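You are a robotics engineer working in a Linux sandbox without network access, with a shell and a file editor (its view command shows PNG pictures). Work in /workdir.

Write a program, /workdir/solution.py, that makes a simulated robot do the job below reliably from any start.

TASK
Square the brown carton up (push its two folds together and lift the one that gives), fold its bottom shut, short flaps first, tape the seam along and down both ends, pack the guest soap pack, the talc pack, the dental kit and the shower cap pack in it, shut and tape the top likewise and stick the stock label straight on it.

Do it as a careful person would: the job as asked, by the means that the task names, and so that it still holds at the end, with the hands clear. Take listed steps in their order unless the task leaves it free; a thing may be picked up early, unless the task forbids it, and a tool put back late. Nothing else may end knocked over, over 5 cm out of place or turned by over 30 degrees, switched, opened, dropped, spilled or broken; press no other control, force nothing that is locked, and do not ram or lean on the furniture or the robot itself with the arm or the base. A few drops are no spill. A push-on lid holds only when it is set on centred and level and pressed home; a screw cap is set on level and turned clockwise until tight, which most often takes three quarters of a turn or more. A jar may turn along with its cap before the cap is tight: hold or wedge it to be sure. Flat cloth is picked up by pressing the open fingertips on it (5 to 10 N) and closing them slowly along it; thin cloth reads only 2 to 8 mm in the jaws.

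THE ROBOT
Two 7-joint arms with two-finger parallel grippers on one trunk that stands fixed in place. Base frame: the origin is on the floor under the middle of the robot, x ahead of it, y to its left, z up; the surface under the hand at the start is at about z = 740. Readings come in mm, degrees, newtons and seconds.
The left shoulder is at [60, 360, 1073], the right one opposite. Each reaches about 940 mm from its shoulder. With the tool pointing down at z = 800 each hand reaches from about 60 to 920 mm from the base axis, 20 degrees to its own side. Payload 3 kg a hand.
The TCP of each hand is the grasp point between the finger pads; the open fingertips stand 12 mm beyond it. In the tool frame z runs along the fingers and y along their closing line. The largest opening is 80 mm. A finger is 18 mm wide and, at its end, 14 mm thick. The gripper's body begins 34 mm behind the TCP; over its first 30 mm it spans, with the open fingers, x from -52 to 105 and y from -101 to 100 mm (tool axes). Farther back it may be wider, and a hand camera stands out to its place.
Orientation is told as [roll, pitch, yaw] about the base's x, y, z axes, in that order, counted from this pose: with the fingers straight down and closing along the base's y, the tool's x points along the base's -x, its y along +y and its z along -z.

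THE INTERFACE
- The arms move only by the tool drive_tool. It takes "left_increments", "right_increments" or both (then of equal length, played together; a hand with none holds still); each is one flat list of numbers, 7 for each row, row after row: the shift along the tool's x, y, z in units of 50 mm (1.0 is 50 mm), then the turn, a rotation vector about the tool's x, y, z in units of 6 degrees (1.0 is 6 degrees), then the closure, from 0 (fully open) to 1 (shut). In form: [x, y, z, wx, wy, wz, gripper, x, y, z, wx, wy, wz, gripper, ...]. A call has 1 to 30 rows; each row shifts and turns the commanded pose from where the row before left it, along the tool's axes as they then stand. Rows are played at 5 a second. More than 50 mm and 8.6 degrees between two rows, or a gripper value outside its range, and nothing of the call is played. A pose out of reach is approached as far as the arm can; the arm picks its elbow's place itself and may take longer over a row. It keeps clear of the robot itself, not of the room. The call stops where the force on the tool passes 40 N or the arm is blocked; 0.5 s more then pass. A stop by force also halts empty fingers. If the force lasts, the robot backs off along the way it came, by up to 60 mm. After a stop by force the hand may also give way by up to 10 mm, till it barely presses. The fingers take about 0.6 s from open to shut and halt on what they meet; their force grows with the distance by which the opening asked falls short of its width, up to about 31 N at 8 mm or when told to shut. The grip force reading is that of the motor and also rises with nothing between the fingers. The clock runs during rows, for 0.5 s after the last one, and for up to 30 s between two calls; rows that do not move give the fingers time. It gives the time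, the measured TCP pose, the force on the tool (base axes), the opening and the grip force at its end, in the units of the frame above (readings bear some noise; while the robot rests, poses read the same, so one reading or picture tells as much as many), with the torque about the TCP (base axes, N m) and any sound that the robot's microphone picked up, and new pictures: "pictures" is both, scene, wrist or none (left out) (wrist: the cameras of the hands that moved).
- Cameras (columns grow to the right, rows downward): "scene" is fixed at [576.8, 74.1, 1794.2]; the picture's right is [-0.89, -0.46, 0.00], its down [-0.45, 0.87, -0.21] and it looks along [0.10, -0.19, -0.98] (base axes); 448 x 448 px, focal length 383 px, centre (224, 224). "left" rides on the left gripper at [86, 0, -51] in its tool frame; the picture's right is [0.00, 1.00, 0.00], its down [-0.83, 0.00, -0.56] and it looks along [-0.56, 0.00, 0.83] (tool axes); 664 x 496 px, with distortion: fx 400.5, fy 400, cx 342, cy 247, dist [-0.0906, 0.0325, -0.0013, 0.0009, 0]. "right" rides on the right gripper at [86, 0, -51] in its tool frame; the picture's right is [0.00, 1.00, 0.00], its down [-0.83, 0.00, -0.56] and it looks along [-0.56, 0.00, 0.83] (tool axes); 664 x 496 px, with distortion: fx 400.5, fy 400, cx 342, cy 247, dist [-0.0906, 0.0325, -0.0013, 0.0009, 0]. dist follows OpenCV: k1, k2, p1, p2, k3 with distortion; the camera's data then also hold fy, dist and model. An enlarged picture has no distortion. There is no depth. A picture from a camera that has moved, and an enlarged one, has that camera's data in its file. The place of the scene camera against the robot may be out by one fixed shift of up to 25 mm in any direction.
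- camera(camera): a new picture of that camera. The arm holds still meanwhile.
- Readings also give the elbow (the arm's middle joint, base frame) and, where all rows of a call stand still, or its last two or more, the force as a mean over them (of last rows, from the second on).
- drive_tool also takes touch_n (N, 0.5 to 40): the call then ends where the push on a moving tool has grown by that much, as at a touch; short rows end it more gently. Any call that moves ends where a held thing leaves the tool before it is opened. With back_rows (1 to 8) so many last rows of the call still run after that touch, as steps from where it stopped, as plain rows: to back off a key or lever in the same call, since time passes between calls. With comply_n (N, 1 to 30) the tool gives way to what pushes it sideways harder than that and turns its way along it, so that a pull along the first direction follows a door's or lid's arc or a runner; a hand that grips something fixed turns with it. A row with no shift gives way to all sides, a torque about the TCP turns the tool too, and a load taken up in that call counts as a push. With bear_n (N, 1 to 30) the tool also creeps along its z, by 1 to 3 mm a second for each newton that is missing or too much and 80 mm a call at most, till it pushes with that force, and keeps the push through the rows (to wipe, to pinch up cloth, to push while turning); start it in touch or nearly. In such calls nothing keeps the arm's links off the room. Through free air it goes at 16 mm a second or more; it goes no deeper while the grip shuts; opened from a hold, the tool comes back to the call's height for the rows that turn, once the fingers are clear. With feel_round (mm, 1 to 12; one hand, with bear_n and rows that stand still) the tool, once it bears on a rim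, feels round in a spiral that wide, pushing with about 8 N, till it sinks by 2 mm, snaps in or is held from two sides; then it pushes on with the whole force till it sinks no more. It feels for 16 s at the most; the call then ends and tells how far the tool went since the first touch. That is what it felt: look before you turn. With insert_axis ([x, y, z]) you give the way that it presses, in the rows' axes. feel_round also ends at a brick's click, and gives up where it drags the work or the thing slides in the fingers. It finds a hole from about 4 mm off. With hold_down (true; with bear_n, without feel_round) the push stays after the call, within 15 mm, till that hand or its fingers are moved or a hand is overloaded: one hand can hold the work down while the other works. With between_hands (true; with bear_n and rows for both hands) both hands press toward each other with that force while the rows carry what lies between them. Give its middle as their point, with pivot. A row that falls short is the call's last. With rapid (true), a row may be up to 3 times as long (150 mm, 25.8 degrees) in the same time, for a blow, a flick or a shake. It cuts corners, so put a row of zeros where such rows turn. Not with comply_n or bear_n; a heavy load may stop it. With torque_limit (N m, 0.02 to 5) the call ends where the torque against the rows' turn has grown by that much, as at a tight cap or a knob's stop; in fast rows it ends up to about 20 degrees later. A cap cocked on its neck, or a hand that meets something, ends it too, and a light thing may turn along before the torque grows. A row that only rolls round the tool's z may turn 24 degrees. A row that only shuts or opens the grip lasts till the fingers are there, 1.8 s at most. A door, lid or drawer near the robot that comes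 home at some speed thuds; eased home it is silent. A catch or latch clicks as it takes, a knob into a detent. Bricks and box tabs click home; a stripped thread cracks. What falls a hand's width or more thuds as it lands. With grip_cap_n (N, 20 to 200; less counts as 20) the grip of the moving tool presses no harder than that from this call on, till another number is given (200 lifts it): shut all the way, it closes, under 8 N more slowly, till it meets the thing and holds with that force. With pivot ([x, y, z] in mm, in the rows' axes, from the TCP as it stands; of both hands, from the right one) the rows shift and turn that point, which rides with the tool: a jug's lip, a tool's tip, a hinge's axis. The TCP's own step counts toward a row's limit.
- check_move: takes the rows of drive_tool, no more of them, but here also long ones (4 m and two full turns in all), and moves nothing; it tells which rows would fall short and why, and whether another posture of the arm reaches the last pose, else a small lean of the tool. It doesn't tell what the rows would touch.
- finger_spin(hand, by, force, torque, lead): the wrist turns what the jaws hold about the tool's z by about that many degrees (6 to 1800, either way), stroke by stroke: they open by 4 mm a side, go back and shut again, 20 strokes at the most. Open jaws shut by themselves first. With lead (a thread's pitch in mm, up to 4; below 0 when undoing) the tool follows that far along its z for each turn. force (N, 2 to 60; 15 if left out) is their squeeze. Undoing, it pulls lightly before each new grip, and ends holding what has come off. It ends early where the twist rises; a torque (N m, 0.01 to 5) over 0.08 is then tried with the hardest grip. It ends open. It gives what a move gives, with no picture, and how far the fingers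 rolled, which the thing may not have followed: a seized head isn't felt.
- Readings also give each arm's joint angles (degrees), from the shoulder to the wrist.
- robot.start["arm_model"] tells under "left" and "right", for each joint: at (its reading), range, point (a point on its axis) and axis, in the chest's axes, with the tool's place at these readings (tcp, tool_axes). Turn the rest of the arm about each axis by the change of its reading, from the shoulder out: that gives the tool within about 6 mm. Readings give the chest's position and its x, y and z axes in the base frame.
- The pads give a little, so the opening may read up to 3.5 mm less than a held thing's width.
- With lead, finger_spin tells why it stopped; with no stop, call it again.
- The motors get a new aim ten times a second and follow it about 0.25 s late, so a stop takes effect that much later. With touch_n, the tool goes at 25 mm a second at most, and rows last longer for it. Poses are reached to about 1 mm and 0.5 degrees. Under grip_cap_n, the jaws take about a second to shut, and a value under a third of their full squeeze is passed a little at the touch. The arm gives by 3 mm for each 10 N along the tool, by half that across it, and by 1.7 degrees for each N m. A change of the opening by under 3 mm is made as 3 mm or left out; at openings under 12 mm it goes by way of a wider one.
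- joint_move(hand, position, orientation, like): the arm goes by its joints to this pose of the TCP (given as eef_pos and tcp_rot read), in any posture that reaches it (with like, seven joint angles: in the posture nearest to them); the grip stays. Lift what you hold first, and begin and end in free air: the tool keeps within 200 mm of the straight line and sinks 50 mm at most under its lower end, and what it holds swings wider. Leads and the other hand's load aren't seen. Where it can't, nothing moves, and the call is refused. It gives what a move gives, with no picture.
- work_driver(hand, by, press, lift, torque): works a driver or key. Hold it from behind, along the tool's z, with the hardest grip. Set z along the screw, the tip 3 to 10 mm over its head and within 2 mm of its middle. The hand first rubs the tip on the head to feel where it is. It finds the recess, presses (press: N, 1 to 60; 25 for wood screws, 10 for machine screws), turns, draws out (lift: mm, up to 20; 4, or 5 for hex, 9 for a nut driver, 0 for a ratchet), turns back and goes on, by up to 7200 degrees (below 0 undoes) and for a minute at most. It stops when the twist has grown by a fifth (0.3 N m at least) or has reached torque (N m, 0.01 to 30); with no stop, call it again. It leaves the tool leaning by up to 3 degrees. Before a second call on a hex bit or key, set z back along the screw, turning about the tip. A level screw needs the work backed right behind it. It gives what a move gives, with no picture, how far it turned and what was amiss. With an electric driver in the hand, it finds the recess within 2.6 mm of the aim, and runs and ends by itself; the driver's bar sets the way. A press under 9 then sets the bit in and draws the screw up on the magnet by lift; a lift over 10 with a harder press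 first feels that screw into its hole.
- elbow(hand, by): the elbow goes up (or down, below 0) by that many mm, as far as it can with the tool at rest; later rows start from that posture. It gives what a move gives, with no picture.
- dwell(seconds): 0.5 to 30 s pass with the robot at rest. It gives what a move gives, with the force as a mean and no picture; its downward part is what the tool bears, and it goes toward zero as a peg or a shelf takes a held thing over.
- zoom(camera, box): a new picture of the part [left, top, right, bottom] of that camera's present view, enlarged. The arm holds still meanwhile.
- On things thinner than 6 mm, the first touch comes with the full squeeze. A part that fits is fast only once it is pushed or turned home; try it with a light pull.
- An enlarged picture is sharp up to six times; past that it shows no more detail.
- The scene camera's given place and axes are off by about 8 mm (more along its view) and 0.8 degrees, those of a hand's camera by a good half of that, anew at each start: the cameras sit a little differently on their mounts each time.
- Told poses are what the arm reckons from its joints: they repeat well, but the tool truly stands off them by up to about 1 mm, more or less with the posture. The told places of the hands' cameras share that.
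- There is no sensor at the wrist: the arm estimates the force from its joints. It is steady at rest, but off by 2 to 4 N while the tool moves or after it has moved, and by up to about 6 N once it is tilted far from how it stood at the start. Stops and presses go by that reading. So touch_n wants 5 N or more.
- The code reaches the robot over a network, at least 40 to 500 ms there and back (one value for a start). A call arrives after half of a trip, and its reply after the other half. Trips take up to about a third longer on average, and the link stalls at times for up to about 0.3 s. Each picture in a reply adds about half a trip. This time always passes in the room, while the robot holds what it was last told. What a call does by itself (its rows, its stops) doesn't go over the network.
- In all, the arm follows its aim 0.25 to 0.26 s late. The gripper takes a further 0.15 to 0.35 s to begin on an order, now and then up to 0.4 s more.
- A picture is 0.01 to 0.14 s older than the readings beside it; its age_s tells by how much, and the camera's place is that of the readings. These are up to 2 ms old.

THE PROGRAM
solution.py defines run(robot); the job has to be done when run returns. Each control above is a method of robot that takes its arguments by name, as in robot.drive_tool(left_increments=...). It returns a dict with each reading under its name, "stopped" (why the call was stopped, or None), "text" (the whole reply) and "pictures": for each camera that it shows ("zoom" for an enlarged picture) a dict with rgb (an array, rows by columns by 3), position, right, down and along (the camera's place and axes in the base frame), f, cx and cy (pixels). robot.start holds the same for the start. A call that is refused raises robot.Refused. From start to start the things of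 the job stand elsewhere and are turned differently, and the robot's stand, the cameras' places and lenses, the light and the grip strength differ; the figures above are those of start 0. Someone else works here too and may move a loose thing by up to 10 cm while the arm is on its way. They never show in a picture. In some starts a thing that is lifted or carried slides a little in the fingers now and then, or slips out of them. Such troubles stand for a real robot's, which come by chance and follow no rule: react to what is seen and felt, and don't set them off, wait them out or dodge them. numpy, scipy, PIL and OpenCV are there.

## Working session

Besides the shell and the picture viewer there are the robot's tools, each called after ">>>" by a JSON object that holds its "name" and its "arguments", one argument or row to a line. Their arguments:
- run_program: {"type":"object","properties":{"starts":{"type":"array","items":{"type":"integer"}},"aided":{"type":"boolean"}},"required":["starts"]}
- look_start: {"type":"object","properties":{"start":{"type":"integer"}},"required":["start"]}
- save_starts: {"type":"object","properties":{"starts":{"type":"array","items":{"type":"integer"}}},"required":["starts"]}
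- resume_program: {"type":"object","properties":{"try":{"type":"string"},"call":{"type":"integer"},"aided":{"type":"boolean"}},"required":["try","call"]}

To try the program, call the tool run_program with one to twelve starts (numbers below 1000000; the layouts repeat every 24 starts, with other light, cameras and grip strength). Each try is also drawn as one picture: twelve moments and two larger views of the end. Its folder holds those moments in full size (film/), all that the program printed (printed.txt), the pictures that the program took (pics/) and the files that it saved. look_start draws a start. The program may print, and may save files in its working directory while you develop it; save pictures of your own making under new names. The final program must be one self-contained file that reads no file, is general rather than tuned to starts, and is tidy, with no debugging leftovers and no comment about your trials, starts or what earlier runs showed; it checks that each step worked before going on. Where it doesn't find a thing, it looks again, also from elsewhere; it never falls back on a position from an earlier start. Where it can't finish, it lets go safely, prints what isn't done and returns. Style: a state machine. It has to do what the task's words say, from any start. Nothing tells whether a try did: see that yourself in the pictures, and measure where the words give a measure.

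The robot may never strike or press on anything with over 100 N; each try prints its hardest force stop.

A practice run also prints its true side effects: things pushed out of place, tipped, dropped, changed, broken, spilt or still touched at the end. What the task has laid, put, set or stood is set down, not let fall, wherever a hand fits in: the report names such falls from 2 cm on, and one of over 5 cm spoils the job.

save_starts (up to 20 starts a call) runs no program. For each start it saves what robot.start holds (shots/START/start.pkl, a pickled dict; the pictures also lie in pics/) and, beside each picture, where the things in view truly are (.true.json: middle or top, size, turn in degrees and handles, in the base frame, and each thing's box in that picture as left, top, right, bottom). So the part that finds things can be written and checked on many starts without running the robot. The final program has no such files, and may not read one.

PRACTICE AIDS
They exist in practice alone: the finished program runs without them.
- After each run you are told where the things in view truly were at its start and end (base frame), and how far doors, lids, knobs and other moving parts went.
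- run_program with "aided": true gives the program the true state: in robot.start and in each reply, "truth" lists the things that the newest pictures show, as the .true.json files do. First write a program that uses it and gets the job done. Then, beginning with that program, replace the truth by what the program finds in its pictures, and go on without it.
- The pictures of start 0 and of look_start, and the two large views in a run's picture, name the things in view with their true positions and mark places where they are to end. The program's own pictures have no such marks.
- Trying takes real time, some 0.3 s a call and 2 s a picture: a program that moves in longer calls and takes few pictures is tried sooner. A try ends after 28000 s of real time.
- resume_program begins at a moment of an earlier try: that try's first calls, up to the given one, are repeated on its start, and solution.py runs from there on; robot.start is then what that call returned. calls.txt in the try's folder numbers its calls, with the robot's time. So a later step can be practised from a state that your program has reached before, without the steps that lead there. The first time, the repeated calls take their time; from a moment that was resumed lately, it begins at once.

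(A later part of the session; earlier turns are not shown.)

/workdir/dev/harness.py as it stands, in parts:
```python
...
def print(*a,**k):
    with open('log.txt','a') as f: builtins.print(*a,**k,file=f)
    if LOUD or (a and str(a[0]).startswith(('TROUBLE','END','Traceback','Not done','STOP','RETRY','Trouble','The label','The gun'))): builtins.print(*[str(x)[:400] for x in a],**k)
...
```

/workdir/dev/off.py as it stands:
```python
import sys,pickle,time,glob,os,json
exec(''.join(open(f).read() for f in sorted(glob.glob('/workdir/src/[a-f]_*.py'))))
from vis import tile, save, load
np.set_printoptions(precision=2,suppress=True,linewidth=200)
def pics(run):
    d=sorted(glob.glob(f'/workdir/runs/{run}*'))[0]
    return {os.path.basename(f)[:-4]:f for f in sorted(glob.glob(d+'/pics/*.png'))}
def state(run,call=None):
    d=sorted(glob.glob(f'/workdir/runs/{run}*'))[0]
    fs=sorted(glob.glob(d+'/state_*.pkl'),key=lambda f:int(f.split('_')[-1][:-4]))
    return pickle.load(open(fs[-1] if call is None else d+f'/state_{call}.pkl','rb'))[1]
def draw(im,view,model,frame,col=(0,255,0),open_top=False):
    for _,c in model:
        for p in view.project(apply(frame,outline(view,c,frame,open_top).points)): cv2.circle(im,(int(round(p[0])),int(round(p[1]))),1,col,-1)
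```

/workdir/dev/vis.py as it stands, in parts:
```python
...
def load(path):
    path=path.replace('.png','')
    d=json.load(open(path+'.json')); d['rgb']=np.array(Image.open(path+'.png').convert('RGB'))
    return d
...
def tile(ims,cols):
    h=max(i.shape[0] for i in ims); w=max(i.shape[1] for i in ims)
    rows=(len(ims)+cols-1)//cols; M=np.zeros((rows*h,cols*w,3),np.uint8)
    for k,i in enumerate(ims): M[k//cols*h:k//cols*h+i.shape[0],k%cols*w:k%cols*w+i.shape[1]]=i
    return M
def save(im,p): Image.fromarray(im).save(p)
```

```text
truly, at the start (base frame, mm): brown carton middle [545.0, -319.0, 742.0], turned -92.0 degrees; guest soap pack middle [515.0, -61.0, 756.0], turned 32.0 degrees; brown carton inside top [501.0, -318.0, 818.0], turned -92.0 degrees; talc pack middle [500.0, 142.0, 757.0], turned 104.0 degrees; dental kit middle [645.0, -127.0, 754.0], turned 42.0 degrees; shower cap pack middle [588.0, 38.0, 754.0], turned 99.0 degrees; stock label middle [776.0, -70.0, 815.0], turned -74.0 degrees; brown carton left bottom flap middle [461.0, -282.0, 748.0], turned to 0.0 degrees (shut 90.0, open 0.0); brown carton front bottom flap middle [456.0, -317.0, 742.0], turned to 0.0 degrees (shut 90.0, open 0.0); brown carton left wall middle [546.0, -284.0, 748.0], turned to 2.0 degrees (shut 90.0, open 0.0); brown carton back bottom flap middle [452.0, -466.0, 751.0], turned to 0.0 degrees (shut 90.0, open 0.0); brown carton back wall middle [541.0, -469.0, 751.0], turned to 178.0 degrees (shut 90.0, open 0.0); brown carton left top flap middle [631.0, -287.0, 748.0], turned to 0.0 degrees (shut 90.0, open 0.0); brown carton front top flap middle [634.0, -322.0, 742.0], turned to 0.0 degrees (shut 90.0, open 0.0); brown carton back top flap middle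 [629.0, -472.0, 751.0], turned to 0.0 degrees (shut 90.0, open 0.0); label feeder middle [801.0, -62.0, 777.0], turned -74.0 degrees
truly, at the end (base frame, mm): brown carton middle [583.0, -333.0, 792.0], turned -173.0 degrees; stock label middle [568.0, -223.0, 845.0], turned -85.0 degrees; brown carton back top flap middle [566.0, -219.0, 843.0], turned to 90.2 degrees (shut 90.0, open 0.0); brown carton front top flap middle [579.0, -295.0, 843.0], turned to 90.1 degrees (shut 90.0, open 0.0); brown carton back wall middle [562.0, -181.0, 792.0], turned to 91.1 degrees (shut 90.0, open 0.0); brown carton left top flap middle [646.0, -249.0, 839.0], turned to 89.9 degrees (shut 90.0, open 0.0); brown carton right top flap middle [499.0, -266.0, 839.0], turned to 89.9 degrees (shut 90.0, open 0.0); brown carton left wall middle [683.0, -243.0, 792.0], turned to 88.9 degrees (shut 90.0, open 0.0); brown carton right wall middle [461.0, -271.0, 792.0], turned to 88.9 degrees (shut 90.0, open 0.0); brown carton back bottom flap middle [566.0, -219.0, 742.0], turned to 90.0 degrees (shut 90.0, open 0.0); brown carton front bottom flap middle [579.0, -295.0, 742.0], turned to 90.0 degrees (shut 90.0, open 0.0); label feeder middle [801.0, -63.0, 777.0], turned -74.0 degrees; blue tape gun middle [669.0, -713.0, 769.0], turned 28.0 degrees; leaflet middle [982.0, -411.0, 873.0], turned -88.0 degrees
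truly, parts that move: brown carton left bottom flap turns from 90 (shut) to 0 (open) degrees: 0 at the start, 0 to 142.1 on the way, 89.7 at the end; brown carton front bottom flap turns from 90 (shut) to 0 (open) degrees: 0 at the start, -0.1 to 90.3 on the way, 90 at the end; brown carton left wall turns from 90 (shut) to 0 (open) degrees: 2 at the start, 2 to 135 on the way, 88.9 at the end; brown carton back bottom flap turns from 90 (shut) to 0 (open) degrees: 0 at the start, 0 to 90.3 on the way, 90 at the end; brown carton back wall turns from 90 (shut) to 0 (open) degrees: 178 at the start, 45 to 178 on the way, 91.1 at the end; brown carton left top flap turns from 90 (shut) to 0 (open) degrees: 0 at the start, -74.7 to 138.6 on the way, 89.9 at the end; brown carton front top flap turns from 90 (shut) to 0 (open) degrees: 0 at the start, -73.6 to 90.3 on the way, 90.1 at the end; brown carton back top flap turns from 90 (shut) to 0 (open) degrees: 0 at the start, -75 to 90.3 on the way, 90.2 at the end
Trouble in tape: stopped in row 30 (right hand): the held thing left the tool; the commanded pose is now the measured one
Trouble in pack: the dental kit is not in the fingers

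start 147: the program ran to its end; ended at 891 s after 412 calls; force stops 0; side effects: none; picture: runs/110_start147/film.png
truly, at the start (base frame, mm): brown carton middle [648.0, -176.0, 742.0], turned -56.0 degrees; guest soap pack middle [745.0, 182.0, 756.0], turned -166.0 degrees; brown carton inside top [611.0, -201.0, 818.0], turned -56.0 degrees; talc pack middle [809.0, 293.0, 757.0], turned -146.0 degrees; dental kit middle [602.0, 67.0, 754.0], turned -31.0 degrees; shower cap pack middle [612.0, 180.0, 754.0], turned 70.0 degrees; stock label middle [856.0, 104.0, 815.0], turned -93.0 degrees; brown carton left bottom flap middle [558.0, -195.0, 748.0], turned to 0.0 degrees (shut 90.0, open 0.0); brown carton front bottom flap middle [575.0, -226.0, 742.0], turned to 0.0 degrees (shut 90.0, open 0.0); brown carton left wall middle [628.0, -147.0, 748.0], turned to 2.0 degrees (shut 90.0, open 0.0); brown carton back bottom flap middle [659.0, -350.0, 751.0], turned to 0.0 degrees (shut 90.0, open 0.0); brown carton right bottom flap middle [682.0, -377.0, 744.0], turned to -0.0 degrees (shut 90.0, open 0.0); brown carton left top flap middle [699.0, -99.0, 748.0], turned to 0.0 degrees (shut 90.0, open 0.0); brown carton back wall middle [733.0, -300.0, 751.0], turned to 178.0 degrees (shut 90.0, open 0.0); brown carton front top flap middle [722.0, -126.0, 742.0], turned to 0.0 degrees (shut 90.0, open 0.0)
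truly, at the end (base frame, mm): brown carton middle [647.0, -218.0, 792.0], turned -179.0 degrees; stock label middle [652.0, -101.0, 845.0], turned -90.0 degrees; brown carton front top flap middle [646.0, -180.0, 843.0], turned to 90.2 degrees (shut 90.0, open 0.0); brown carton back top flap middle [643.0, -103.0, 843.0], turned to 90.2 degrees (shut 90.0, open 0.0); brown carton back wall middle [642.0, -64.0, 792.0], turned to 91.0 degrees (shut 90.0, open 0.0); brown carton left top flap middle [718.0, -141.0, 839.0], turned to 89.9 degrees (shut 90.0, open 0.0); brown carton right top flap middle [571.0, -142.0, 839.0], turned to 89.9 degrees (shut 90.0, open 0.0); brown carton left wall middle [757.0, -140.0, 792.0], turned to 89.0 degrees (shut 90.0, open 0.0); brown carton right wall middle [533.0, -143.0, 792.0], turned to 89.0 degrees (shut 90.0, open 0.0); brown carton front bottom flap middle [646.0, -180.0, 742.0], turned to 90.0 degrees (shut 90.0, open 0.0); brown carton back bottom flap middle [643.0, -103.0, 742.0], turned to 90.0 degrees (shut 90.0, open 0.0); label feeder middle [882.0, 103.0, 777.0], turned -93.0 degrees; blue tape gun middle [785.0, -625.0, 769.0], turned 24.0 degrees
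truly, parts that move: brown carton left bottom flap turns from 90 (shut) to 0 (open) degrees: 0 at the start, 0 to 143.9 on the way, 89.7 at the end; brown carton front bottom flap turns from 90 (shut) to 0 (open) degrees: 0 at the start, 0 to 90.3 on the way, 90 at the end; brown carton left wall turns from 90 (shut) to 0 (open) degrees: 2 at the start, 2 to 135 on the way, 89 at the end; brown carton back bottom flap turns from 90 (shut) to 0 (open) degrees: 0 at the start, 0 to 90.3 on the way, 90 at the end; brown carton right bottom flap turns from 90 (shut) to 0 (open) degrees: -0 at the start, -0 to 141.4 on the way, 89.7 at the end; brown carton left top flap turns from 90 (shut) to 0 (open) degrees: 0 at the start, -75 to 138.8 on the way, 89.9 at the end; brown carton back wall turns from 90 (shut) to 0 (open) degrees: 178 at the start, 45 to 178 on the way, 91 at the end; brown carton front top flap turns from 90 (shut) to 0 (open) degrees: 0 at the start, -74.5 to 90.3 on the way, 90.2 at the end

start 148: the program ran to its end; ended at 1175 s after 548 calls; force stops 0; side effects: none; picture: runs/110_start148/film.png
truly, at the start (base frame, mm): brown carton middle [510.0, -219.0, 742.0], turned -82.0 degrees; guest soap pack middle [460.0, -28.0, 756.0], turned 89.0 degrees; brown carton inside top [466.0, -226.0, 818.0], turned -82.0 degrees; talc pack middle [662.0, 81.0, 757.0], turned 75.0 degrees; dental kit middle [489.0, 94.0, 754.0], turned -167.0 degrees; shower cap pack middle [530.0, 218.0, 754.0], turned -41.0 degrees; stock label middle [719.0, -51.0, 815.0], turned -127.0 degrees; brown carton back wall middle [531.0, -368.0, 751.0], turned to 178.0 degrees (shut 90.0, open 0.0); brown carton back top flap middle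 [619.0, -355.0, 751.0], turned to 0.0 degrees (shut 90.0, open 0.0); brown carton back bottom flap middle [443.0, -380.0, 751.0], turned to 0.0 degrees (shut 90.0, open 0.0); brown carton left wall middle [505.0, -185.0, 748.0], turned to 2.0 degrees (shut 90.0, open 0.0); brown carton front top flap middle [598.0, -207.0, 742.0], turned to 0.0 degrees (shut 90.0, open 0.0); brown carton left top flap middle [589.0, -172.0, 748.0], turned to 0.0 degrees (shut 90.0, open 0.0); brown carton front bottom flap middle [422.0, -232.0, 742.0], turned to 0.0 degrees (shut 90.0, open 0.0); brown carton left bottom flap middle [421.0, -197.0, 748.0], turned to 0.0 degrees (shut 90.0, open 0.0); blue tape gun middle [590.0, -582.0, 769.0], turned 3.0 degrees
truly, at the end (base frame, mm): brown carton middle [574.0, -315.0, 792.0], turned -165.0 degrees; stock label middle [546.0, -205.0, 845.0], turned -77.0 degrees; brown carton back top flap middle [544.0, -203.0, 843.0], turned to 90.2 degrees (shut 90.0, open 0.0); brown carton front top flap middle [564.0, -278.0, 843.0], turned to 90.2 degrees (shut 90.0, open 0.0); brown carton back wall middle [534.0, -166.0, 792.0], turned to 90.4 degrees (shut 90.0, open 0.0); brown carton left top flap middle [625.0, -222.0, 839.0], turned to 89.9 degrees (shut 90.0, open 0.0); brown carton right top flap middle [483.0, -259.0, 839.0], turned to 89.9 degrees (shut 90.0, open 0.0); blue tape gun middle [597.0, -583.0, 769.0], turned 2.0 degrees; brown carton left wall middle [662.0, -212.0, 792.0], turned to 89.6 degrees (shut 90.0, open 0.0); brown carton right wall middle [446.0, -269.0, 792.0], turned to 89.6 degrees (shut 90.0, open 0.0); brown carton front bottom flap middle [564.0, -278.0, 742.0], turned to 90.0 degrees (shut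 90.0, open 0.0); brown carton back bottom flap middle [544.0, -203.0, 742.0], turned to 90.0 degrees (shut 90.0, open 0.0); label feeder middle [740.0, -66.0, 777.0], turned -127.0 degrees
truly, parts that move: brown carton back wall turns from 90 (shut) to 0 (open) degrees: 178 at the start, 45 to 178 on the way, 90.4 at the end; brown carton back top flap turns from 90 (shut) to 0 (open) degrees: 0 at the start, -74.9 to 90.3 on the way, 90.2 at the end; brown carton back bottom flap turns from 90 (shut) to 0 (open) degrees: 0 at the start, 0 to 90.3 on the way, 90 at the end; brown carton left wall turns from 90 (shut) to 0 (open) degrees: 2 at the start, 2 to 135 on the way, 89.6 at the end; brown carton front top flap turns from 90 (shut) to 0 (open) degrees: 0 at the start, -73.9 to 90.3 on the way, 90.2 at the end; brown carton left top flap turns from 90 (shut) to 0 (open) degrees: 0 at the start, -75.3 to 138.6 on the way, 89.9 at the end; brown carton front bottom flap turns from 90 (shut) to 0 (open) degrees: 0 at the start, 0 to 90.3 on the way, 90 at the end; brown carton left bottom flap turns from 90 (shut) to 0 (open) degrees: 0 at the start, 0 to 141.6 on the way, 89.7 at the end
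Trouble in pack: stopped in row 5 (left hand): the held thing left the tool; the commanded pose is now the measured one
Trouble in tape: stopped in row 16 (right hand): the held thing left the tool; the commanded pose is now the measured one
Trouble in tape: stopped in row 6 (right hand): the held thing left the tool; the commanded pose is now the measured one
```

```bash
cd /workdir; cmp solution.py dev/final_d.py && echo same; wc -l solution.py; cd dev; cat proof.py | head -60; python3 proof.py 110 136 137 139 140; cp m1.png p110a.png; python3 proof.py 110 141 142 143 144; cp m1.png p110b.png; python3 proof.py 110 145 146 147 148; cp m1.png p110c.png; ls -la p110*.png
```

```text
same
1963 solution.py
# usage: proof.py RUN start start ... : bottom tape, last packed view, final view
from off import *
run=sys.argv[1]; rows=[]
for st in sys.argv[2:]:
    d=f'/workdir/runs/{run}_start{st}'
    fs=sorted(glob.glob(d+'/pics/*.png'),key=lambda f:int(os.path.basename(f).split('_')[0]))
    num=lambda f:int(os.path.basename(f).split('_')[0])
    pairs=[(a,b) for a,b in zip(fs,fs[1:]) if 'left' in a and 'right' in b and num(b)==num(a)+1 and num(a)>20]
    def share(f,lo,hi,smin):
        im=load(f)['rgb'][90:400,150:520]; h=cv2.cvtColor(np.ascontiguousarray(im),cv2.COLOR_RGB2HSV)
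        return ((h[...,0]>=lo)&(h[...,0]<=hi)&(h[...,1]>smin)&(h[...,2]>60)).mean()
    # the tapings are the runs of right-only pictures
    rights=[num(f) for f,g in zip(fs,fs[1:]) if 'right' in f and 'right' in g]
    groups=[]
    for n in rights:
        if groups and not any(groups[-1][-1]<num(a)<n for a,b in pairs): groups[-1].append(n)
        else: groups.append([n])
    groups=[g for g in groups if len(g)>=4]
    after=lambda n:[p for p in pairs if num(p[0])>n][0]
    # the packing: longest gap between tapings
    k=int(np.argmax([b[0]-a[-1] for a,b in zip(groups,groups[1:])]))
    bottom=after(groups[k][-1])
    mid=[p for p in pairs if groups[k][-1]<num(p[0])<groups[k+1][0]]
    lefts=[num(f) for f,g in zip(fs,fs[1:]) if 'left' in f and 'left' in g and groups[k][-1]<num(f)<groups[k+1][0]]
    packed=after(lefts[-1])
    ims=[]
    for f in (bottom[0],packed[0],packed[1],pairs[-1][0]):
        im=np.ascontiguousarray(load(f)['rgb'][40:420,110:560]); im=cv2.resize(im,None,fx=.72,fy=.72,interpolation=cv2.INTER_AREA)
        cv2.putText(im,f'{st} '+os.path.basename(f)[:-4],(3,14),0,.5,(255,0,0),1); ims.append(im)
    rows+=ims
save(tile(rows,4),'/workdir/dev/m1.png')
-rw-r--r-- 1 agent agent 1736955 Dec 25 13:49 p110a.png
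-rw-r--r-- 1 agent agent 1799990 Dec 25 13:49 p110b.png
-rw-r--r-- 1 agent agent 1655573 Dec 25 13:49 p110c.png
```

View /workdir/dev/p110a.png

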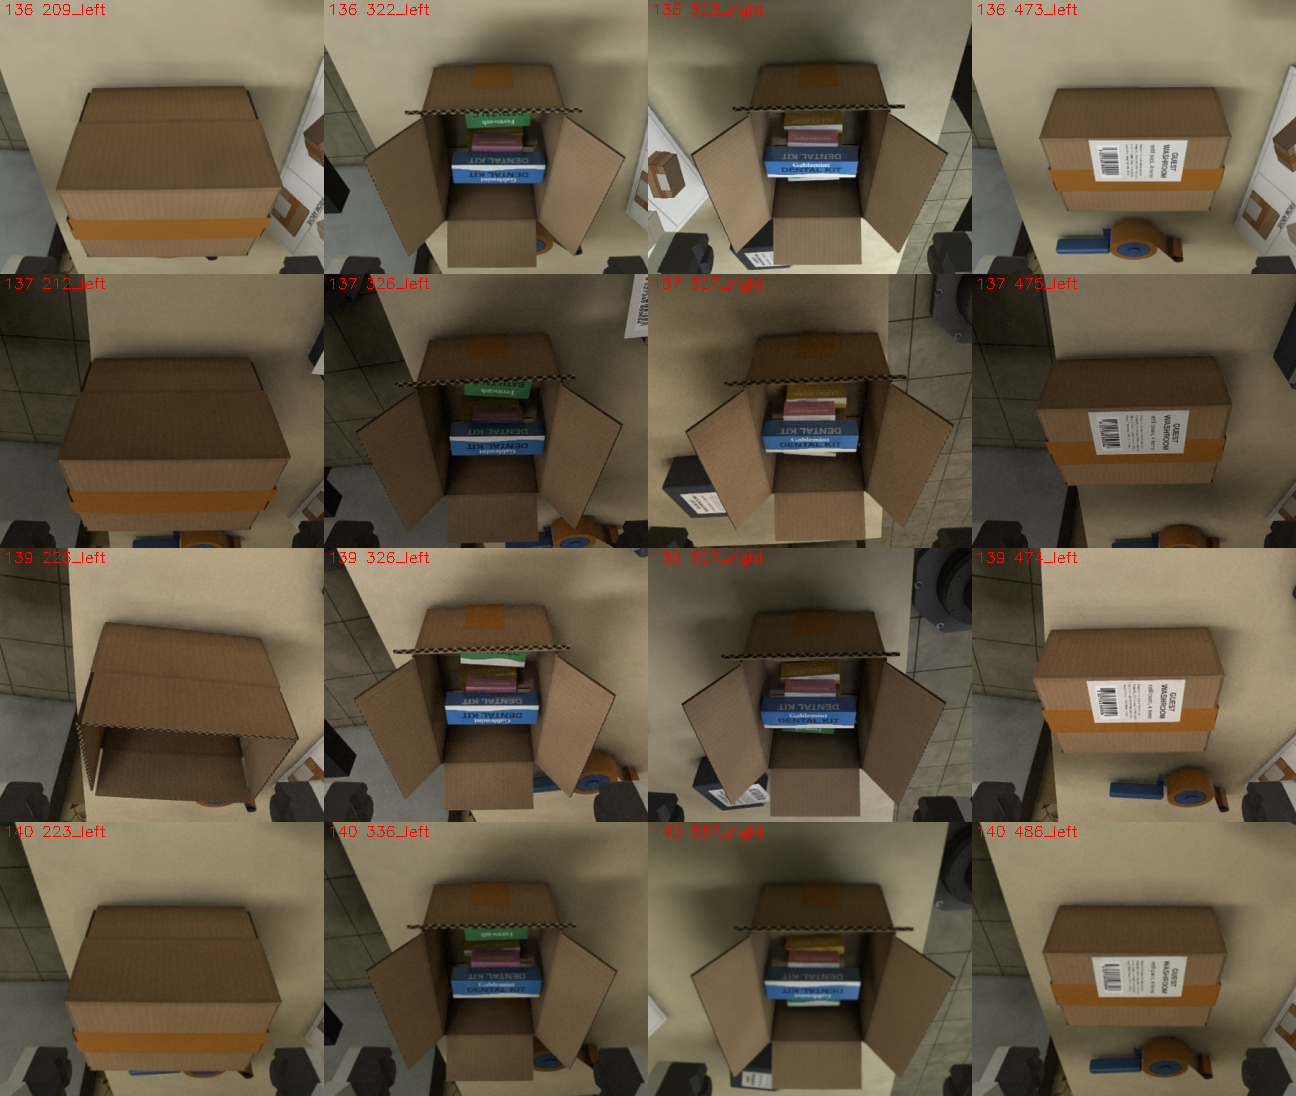

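View /workdir/dev/p110b.png

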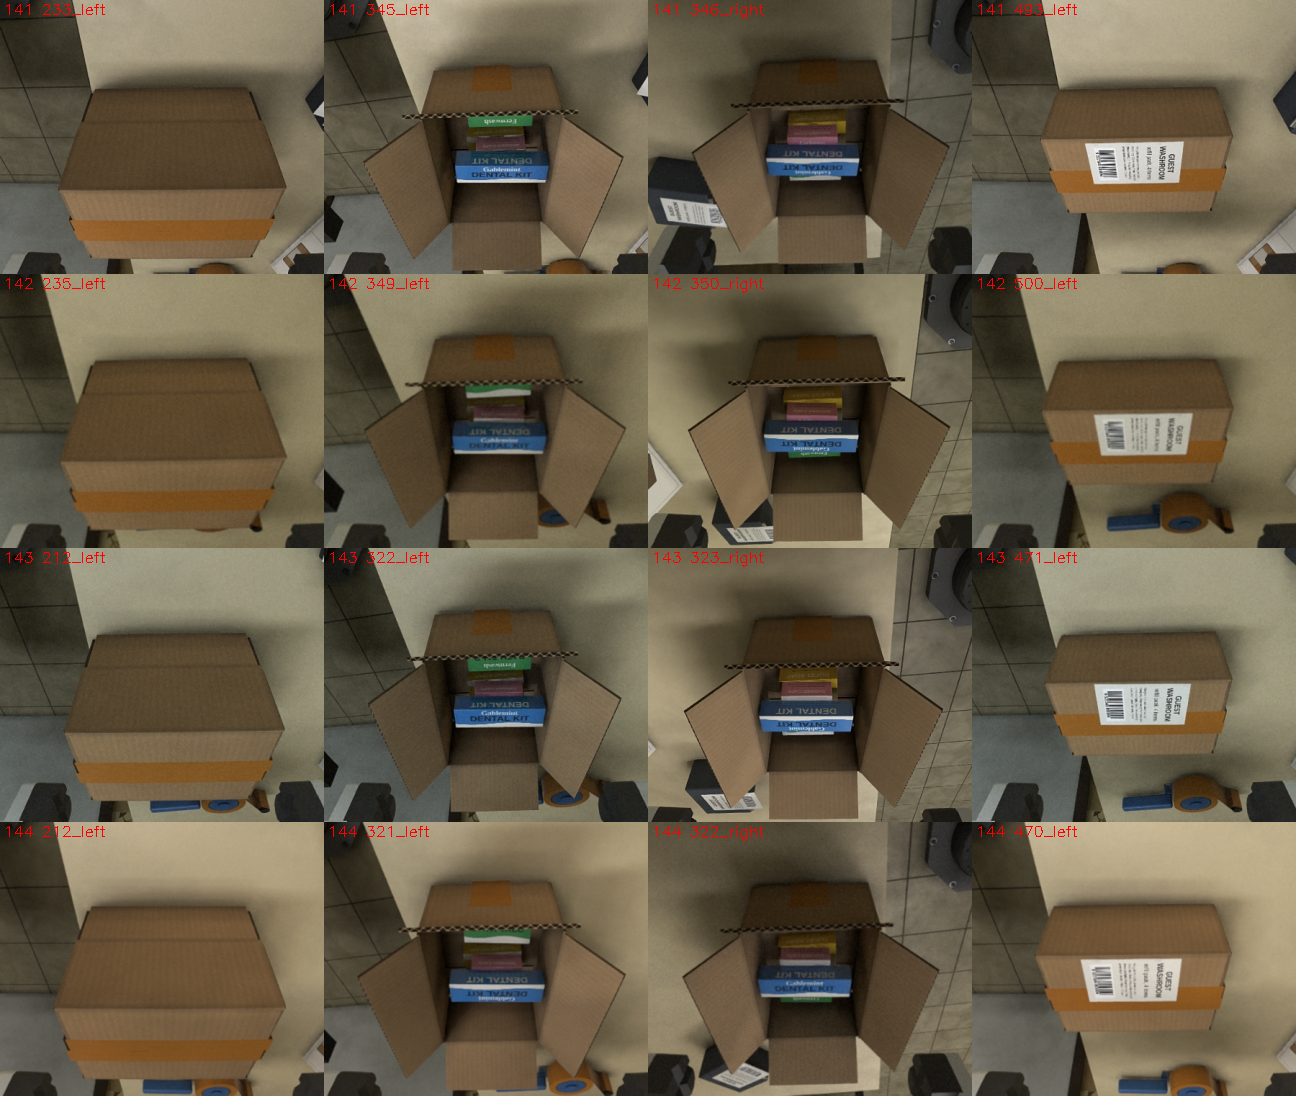

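View /workdir/dev/p110c.png

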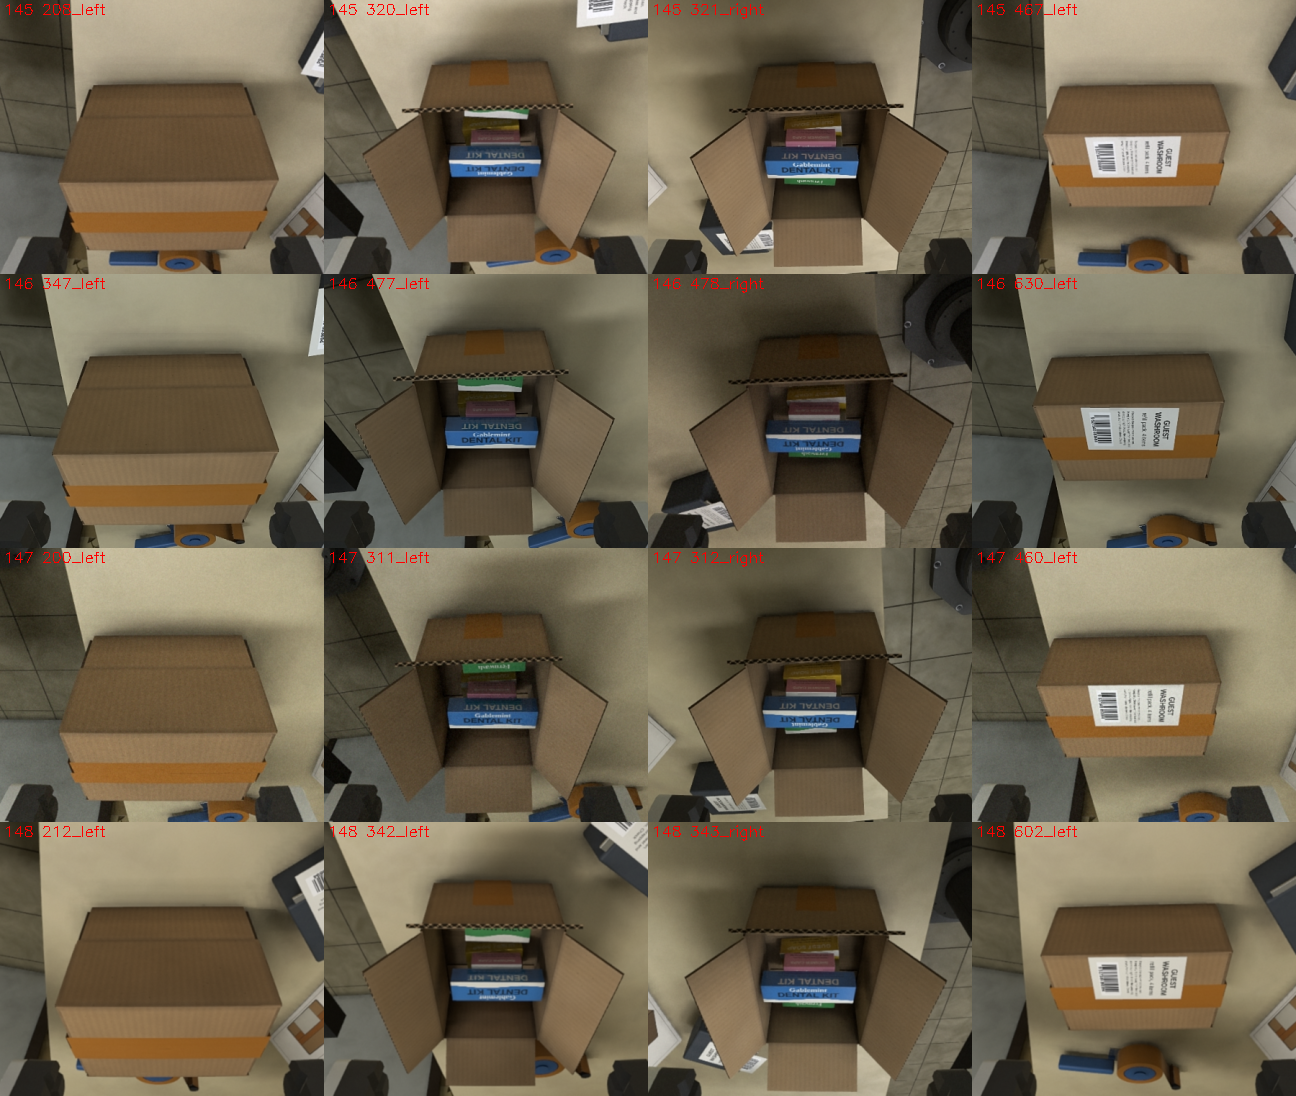

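```bash
cd /workdir/runs; ls 110_start139 110_start139/film; ls 110_start139/pics | grep png | sort -n | awk -F_ '$1>=190 && $1<=230' | tr '\n' ' '; echo; ls 110_start139/pics | grep png | sort -n | tail -25 | tr '\n' ' '; echo; for s in 139 146 148; do echo == $s; cat 110_start$s/printed.txt | head -30; done; ls /workdir/dev/*.py | tr '\n' ' '
```

```text
110_start139:
calls.txt
film
film.png
pics
printed.txt
solution.py

110_start139/film:
00_0s.png
01_46s.png
02_72s.png
03_112s.png
04_177s.png
05_244s.png
06_340s.png
07_423s.png
08_586s.png
09_808s.png
10_903s.png
11_1020s.png
202_right.png 210_right.png 212_left.png 214_right.png 226_left.png 227_right.png 
276_left.png 289_left.png 290_right.png 294_left.png 307_left.png 308_right.png 312_left.png 326_left.png 327_right.png 337_left.png 338_right.png 348_left.png 349_right.png 369_right.png 381_right.png 393_right.png 408_right.png 420_right.png 429_right.png 431_left.png 432_right.png 435_left.png 443_left.png 474_left.png 475_right.png 
== 139
== 146
Trouble in tape: stopped in row 30 (right hand): the held thing left the tool; the commanded pose is now the measured one
Trouble in pack: the dental kit is not in the fingers
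== 148
Trouble in pack: stopped in row 5 (left hand): the held thing left the tool; the commanded pose is now the measured one
Trouble in tape: stopped in row 16 (right hand): the held thing left the tool; the commanded pose is now the measured one
Trouble in tape: stopped in row 6 (right hand): the held thing left the tool; the commanded pose is now the measured one
/workdir/dev/base0.py /workdir/dev/d2.py /workdir/dev/d3.py /workdir/dev/d4.py /workdir/dev/d5.py /workdir/dev/d6.py /workdir/dev/dbg.py /workdir/dev/drops.py /workdir/dev/dry.py /workdir/dev/ds.py /workdir/dev/e1.py /workdir/dev/e10.py /workdir/dev/e11.py /workdir/dev/e12.py /workdir/dev/e13.py /workdir/dev/e14.py /workdir/dev/e15.py /workdir/dev/e16.py /workdir/dev/e17.py /workdir/dev/e18.py /workdir/dev/e19.py /workdir/dev/e2.py /workdir/dev/e20.py /workdir/dev/e21.py /workdir/dev/e22.py /workdir/dev/e23.py /workdir/dev/e24.py /workdir/dev/e25.py /workdir/dev/e26.py /workdir/dev/e27.py /workdir/dev/e28.py /workdir/dev/e29.py /workdir/dev/e3.py /workdir/dev/e30.py /workdir/dev/e31.py /workdir/dev/e32.py /workdir/dev/e33.py /workdir/dev/e4.py /workdir/dev/e5.py /workdir/dev/e6.py /workdir/dev/e7.py /workdir/dev/e8.py /workdir/dev/e9.py /workdir/dev/final_a.py /workdir/dev/final_b.py /workdir/dev/final_c.py /workdir/dev/final_d.py /workdir/dev/gun.py /workdir/dev/harness.py /workdir/dev/k1.py /workdir/dev/k2.py /workdir/dev/k3.py /workdir/dev/kin.py /workdir/dev/last.py /workdir/dev/lay.py /workdir/dev/lib.py /workdir/dev/mk.py /workdir/dev/mk104.py /workdir/dev/mont.py /workdir/dev/mw.py /workdir/dev/off.py /workdir/dev/oh.py /workdir/dev/ortho.py /workdir/dev/pick.py /workdir/dev/proof.py /workdir/dev/pv.py /workdir/dev/r104.py /workdir/dev/rd.py /workdir/dev/rips.py /workdir/dev/rips2.py /workdir/dev/s1.py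 /workdir/dev/s2.py /workdir/dev/s3.py /workdir/dev/s4.py /workdir/dev/s5.py /workdir/dev/steps.py /workdir/dev/t.py /workdir/dev/t1.py /workdir/dev/t_col.py /workdir/dev/t_find.py /workdir/dev/t_geo.py /workdir/dev/t_m3.py /workdir/dev/t_m4.py /workdir/dev/t_mount.py /workdir/dev/t_mount2.py /workdir/dev/t_plan.py /workdir/dev/t_show.py /workdir/dev/t_sv.py /workdir/dev/tf.py /workdir/dev/tg.py /workdir/dev/tg2.py /workdir/dev/tgh.py /workdir/dev/tl.py /workdir/dev/tp.py /workdir/dev/tq.py /workdir/dev/tsv.py /workdir/dev/tw.py /workdir/dev/tx.py /workdir/dev/vis.py /workdir/dev/w.py /workdir/dev/w2.py /workdir/dev/w3.py /workdir/dev/w4.py /workdir/dev/x.py /workdir/dev/x1.py /workdir/dev/x2.py /workdir/dev/x3.py /workdir/dev/x_drop.py /workdir/dev/x_gun.py /workdir/dev/x_mid.py 
```

```bash
cd /workdir; grep -n "^def \|^class \|^    def " solution.py | wc -l; sed -n 1,60p solution.py; tail -90 solution.py
```

```text
196
"""Squares a flat carton, tapes its bottom, packs it, tapes its top and labels it, with two arms."""
import collections
import contextlib
import itertools
import math

import cv2
import numpy as np
from scipy.optimize import least_squares
from scipy.spatial.transform import Rotation

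EX, EY, EZ = np.eye(3)
DOWN = np.diag([-1.0, 1.0, -1.0])
HANDS = ("left", "right")
SIDE = {"left": 1, "right": -1}
SHOULDER = {"left": np.array([60.0, 360.0, 1073.0]), "right": np.array([60.0, -360.0, 1073.0])}
TABLE = 740.0


class Trouble(Exception):
    """A step did not work."""


# ---------------------------------------------------------------- geometry

def sin(degrees):
    return np.sin(np.radians(degrees))


def cos(degrees):
    return np.cos(np.radians(degrees))


def wrap(degrees, period=360):
    return (degrees + period / 2) % period - period / 2


def lack(have, need):
    return max(0.0, need - have)


def listed(thing):
    return thing if isinstance(thing, list) else [thing]


def unit(v):
    return np.asarray(v, float) / np.linalg.norm(v)


def turn(axis, degrees):
    return Rotation.from_rotvec(unit(axis) * math.radians(degrees)).as_matrix()


def axes(z, x):
    """Tool axes with the fingers along z and the camera's side as near to x as may be."""
    z = unit(z)
    x = unit(np.asarray(x, float) - z * np.dot(z, x))
    return np.column_stack([x, np.cross(z, x), z])


        self.tick("shut and tape the bottom" if self.bottom_up else "shut and tape the top")
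        return "flip" if self.bottom_up else "take_label"

    # ------------------------------------------------------------ label

    def take_label(self):
        """Peels the label off the feeder by its free end."""
        arms, table = self.arms, self.table
        self.make_way()

        def at_feeder(*stations):
            return {"left": [table.feeder @ pose([x, 0, LABEL_HEIGHT + z], LABEL_HAND) for x, z in stations]}

        for _ in range(4):
            arms.travel(at_feeder((-120, 150), (-120, 70)), jaws=80)
            hover = arms.aim["left"]
            seen, = self.search("label feeder", lambda views: find_feeder(views, table.front, table.feeder),
                                arms.look("left"), "left")
            moved, table.feeder = max(gap(seen, table.feeder)), seen
            if moved < 15 and arms.aim["left"] is hover:
                break
        arms.go(at_feeder((-80, 4)), step=20, jaws=36)
        if arms.go(at_feeder((-54, 4)), step=8, rest=1, touch_n=10):
            raise Trouble("the fingers met something in front of the label")
        arms.go(at_feeder((-48, 14)), step=3, jaws=16, rest=1)
        arms.go(at_feeder((-41, 19)), step=3, rest=1)
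        arms.jaws(0, "left")
        arms.travel(at_feeder((-36, 30), (-28, 45), (-15, 65), (0, 85), (0, 110), (-20, 150)), step=6)
        arms.travel(at_feeder((-100, 150)), step=15)
        bed = apply(table.feeder, grid(range(0, 50, 3), range(-10, 35, 3), [LABEL_HEIGHT]))
        if colour_share(arms.look("left"), bed, "white", "light") > 0.7:
            raise Trouble("the label is still on the feeder")
        return "lay_label"

    def lay_label(self):
        """Bends the label onto the carton beside the seam; the right hand holds it there while the left lets go."""
        arms = self.arms

        def at_carton(*stations):
            return {"left": [self.carton @ pose([x, LABEL_LINE, self.rim + 1.5 + z], LABEL_HAND) for x, z in stations]}

        def thumb(height, away=0):
            rotation = turn(EZ, 20) @ inward("right", 50, EZ)
            return self.carton @ tip_pose([34, LABEL_LINE - 15 - away, self.rim + height], rotation, [-9, 0, 12.5])

        arms.travel(at_carton((-5, 130)), step=25)
        arms.go(at_carton((-5, 82), (-12, 70), (-22, 55), (-31, 38), (-37, 27)), step=4, rest=2)
        arms.travel({"right": [thumb(120, 120), thumb(25, 40), thumb(15)]}, jaws=6)
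        arms.press("right", lambda depth: thumb(-depth), -EZ, 9, 4, -6, 8)
        arms.go(at_carton((-35, 27)), jaws=9, rest=3)
        arms.go(at_carton((-50, 27)), step=3, rest=2)
        arms.go(at_carton((-85, 30)), step=5)
        arms.travel(at_carton((-85, 120)))
        arms.travel({"right": [thumb(25), thumb(150, 150)]})
        return "smooth_label"

    def smooth_label(self):
        """Presses the label down with the fingertips, from end to end."""
        arms = self.arms

        def tips(x, height):
            rotation = axes([sin(12), 0, -cos(12)], -EX)
            return self.carton @ tip_pose([x, LABEL_LINE, self.rim + height], rotation, [9, 0, 12.5])

        self.make_way()
        arms.travel({"left": tips(40, 60)}, jaws=26)
        depth = arms.press("left", lambda depth: tips(40, -depth), -EZ, 8, 3, -8, 8)
        arms.go({"left": [tips(x, height) for x in (20, 0, -20, -42) for height in (6, -depth, -depth, 6)]}, step=3.5)
        arms.travel({"left": tips(-42, 100)})
        self.smoothed = True
        return "check_label"

    def check_label(self):
        views = self.find_carton()
        label = [(["white"], grid((-57, 57), (-38, 38), [self.rim]))]
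        frame, score = fit(views, label, [self.carton @ pose(LABEL_LINE * EY)], 30, 20)
        if score < SURE["label"]:
            self.smoothed = False
            return "take_label"
        if not self.smoothed:
            return "smooth_label"
        if gap(frame, self.carton)[1] > 8:
            print("The label is stuck on askew.")
            return "give_up"
        self.tick("stick the label on")
        return "done"


def run(robot):
    Job(robot).run()
```

```bash
cd /workdir/dev; cat > ends.py <<'EOF'
from off import *
ims=[]
for n in ('202_right','210_right','212_left','214_right'):
    im=np.ascontiguousarray(load(f'/workdir/runs/110_start139/pics/{n}.png')['rgb']); im=cv2.resize(im,None,fx=.55,fy=.55,interpolation=cv2.INTER_AREA)
    cv2.putText(im,'139 '+n,(3,14),0,.5,(255,0,0),1); ims.append(im)
save(tile(ims,4),'/workdir/dev/p110d.png')
# last pictures of each try, between the top taping and the end
rows=[]
for st in (136,137,139,140,141,142,143,144,145,146,147,148):
    d=f'/workdir/runs/110_start{st}'
    fs=sorted(glob.glob(d+'/pics/*.png'),key=lambda f:int(os.path.basename(f).split('_')[0]))
    print(st,[os.path.basename(f)[:-4] for f in fs[-12:]])
EOF
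python3 ends.py; grep -n "def check_tape" -A32 ../solution.py
```

```text
136 ['364_right', '376_right', '386_right', '401_right', '416_right', '424_right', '427_left', '428_right', '431_left', '440_left', '473_left', '474_right']
137 ['368_right', '380_right', '390_right', '405_right', '420_right', '428_right', '431_left', '432_right', '435_left', '444_left', '475_left', '476_right']
139 ['369_right', '381_right', '393_right', '408_right', '420_right', '429_right', '431_left', '432_right', '435_left', '443_left', '474_left', '475_right']
140 ['379_right', '391_right', '403_right', '418_right', '430_right', '438_right', '441_left', '442_right', '445_left', '453_left', '486_left', '487_right']
141 ['386_right', '398_right', '408_right', '424_right', '437_right', '446_right', '448_left', '449_right', '452_left', '460_left', '493_left', '494_right']
142 ['392_right', '404_right', '415_right', '430_right', '445_right', '453_right', '455_left', '456_right', '459_left', '467_left', '500_left', '501_right']
143 ['364_right', '376_right', '387_right', '402_right', '414_right', '423_right', '426_left', '427_right', '430_left', '438_left', '471_left', '472_right']
144 ['364_right', '376_right', '386_right', '402_right', '415_right', '423_right', '425_left', '426_right', '429_left', '438_left', '470_left', '471_right']
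145 ['363_right', '375_right', '385_right', '399_right', '413_right', '422_right', '425_left', '426_right', '429_left', '437_left', '467_left', '468_right']
146 ['520_right', '531_right', '540_right', '557_right', '573_right', '582_right', '584_left', '585_right', '588_left', '596_left', '630_left', '631_right']
147 ['354_right', '366_right', '382_right', '396_right', '407_right', '415_right', '417_left', '418_right', '421_left', '430_left', '460_left', '461_right']
148 ['498_right', '509_right', '519_right', '535_right', '549_right', '558_right', '560_left', '561_right', '564_left', '572_left', '602_left', '603_right']
1869:    def check_tape(self):
1870-        self.shape = "shut" if self.tape_ran and not self.bottom_up else "open"
1871-        views = self.find_carton()
1872-        if not self.tape_ran or self.shows(views, "orange", (-105, 105), (-8, 8), self.rim) < 0.75:
1873-            return "check_place"
1874-        self.tick("shut and tape the bottom" if self.bottom_up else "shut and tape the top")
1875-        return "flip" if self.bottom_up else "take_label"
1876-
1877-    # ------------------------------------------------------------ label
1878-
1879-    def take_label(self):
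1880-        """Peels the label off the feeder by its free end."""
1881-        arms, table = self.arms, self.table
1882-        self.make_way()
1883-
1884-        def at_feeder(*stations):
1885-            return {"left": [table.feeder @ pose([x, 0, LABEL_HEIGHT + z], LABEL_HAND) for x, z in stations]}
1886-
1887-        for _ in range(4):
1888-            arms.travel(at_feeder((-120, 150), (-120, 70)), jaws=80)
1889-            hover = arms.aim["left"]
1890-            seen, = self.search("label feeder", lambda views: find_feeder(views, table.front, table.feeder),
1891-                                arms.look("left"), "left")
1892-            moved, table.feeder = max(gap(seen, table.feeder)), seen
1893-            if moved < 15 and arms.aim["left"] is hover:
1894-                break
1895-        arms.go(at_feeder((-80, 4)), step=20, jaws=36)
1896-        if arms.go(at_feeder((-54, 4)), step=8, rest=1, touch_n=10):
1897-            raise Trouble("the fingers met something in front of the label")
1898-        arms.go(at_feeder((-48, 14)), step=3, jaws=16, rest=1)
1899-        arms.go(at_feeder((-41, 19)), step=3, rest=1)
1900-        arms.jaws(0, "left")
1901-        arms.travel(at_feeder((-36, 30), (-28, 45), (-15, 65), (0, 85), (0, 110), (-20, 150)), step=6)
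```

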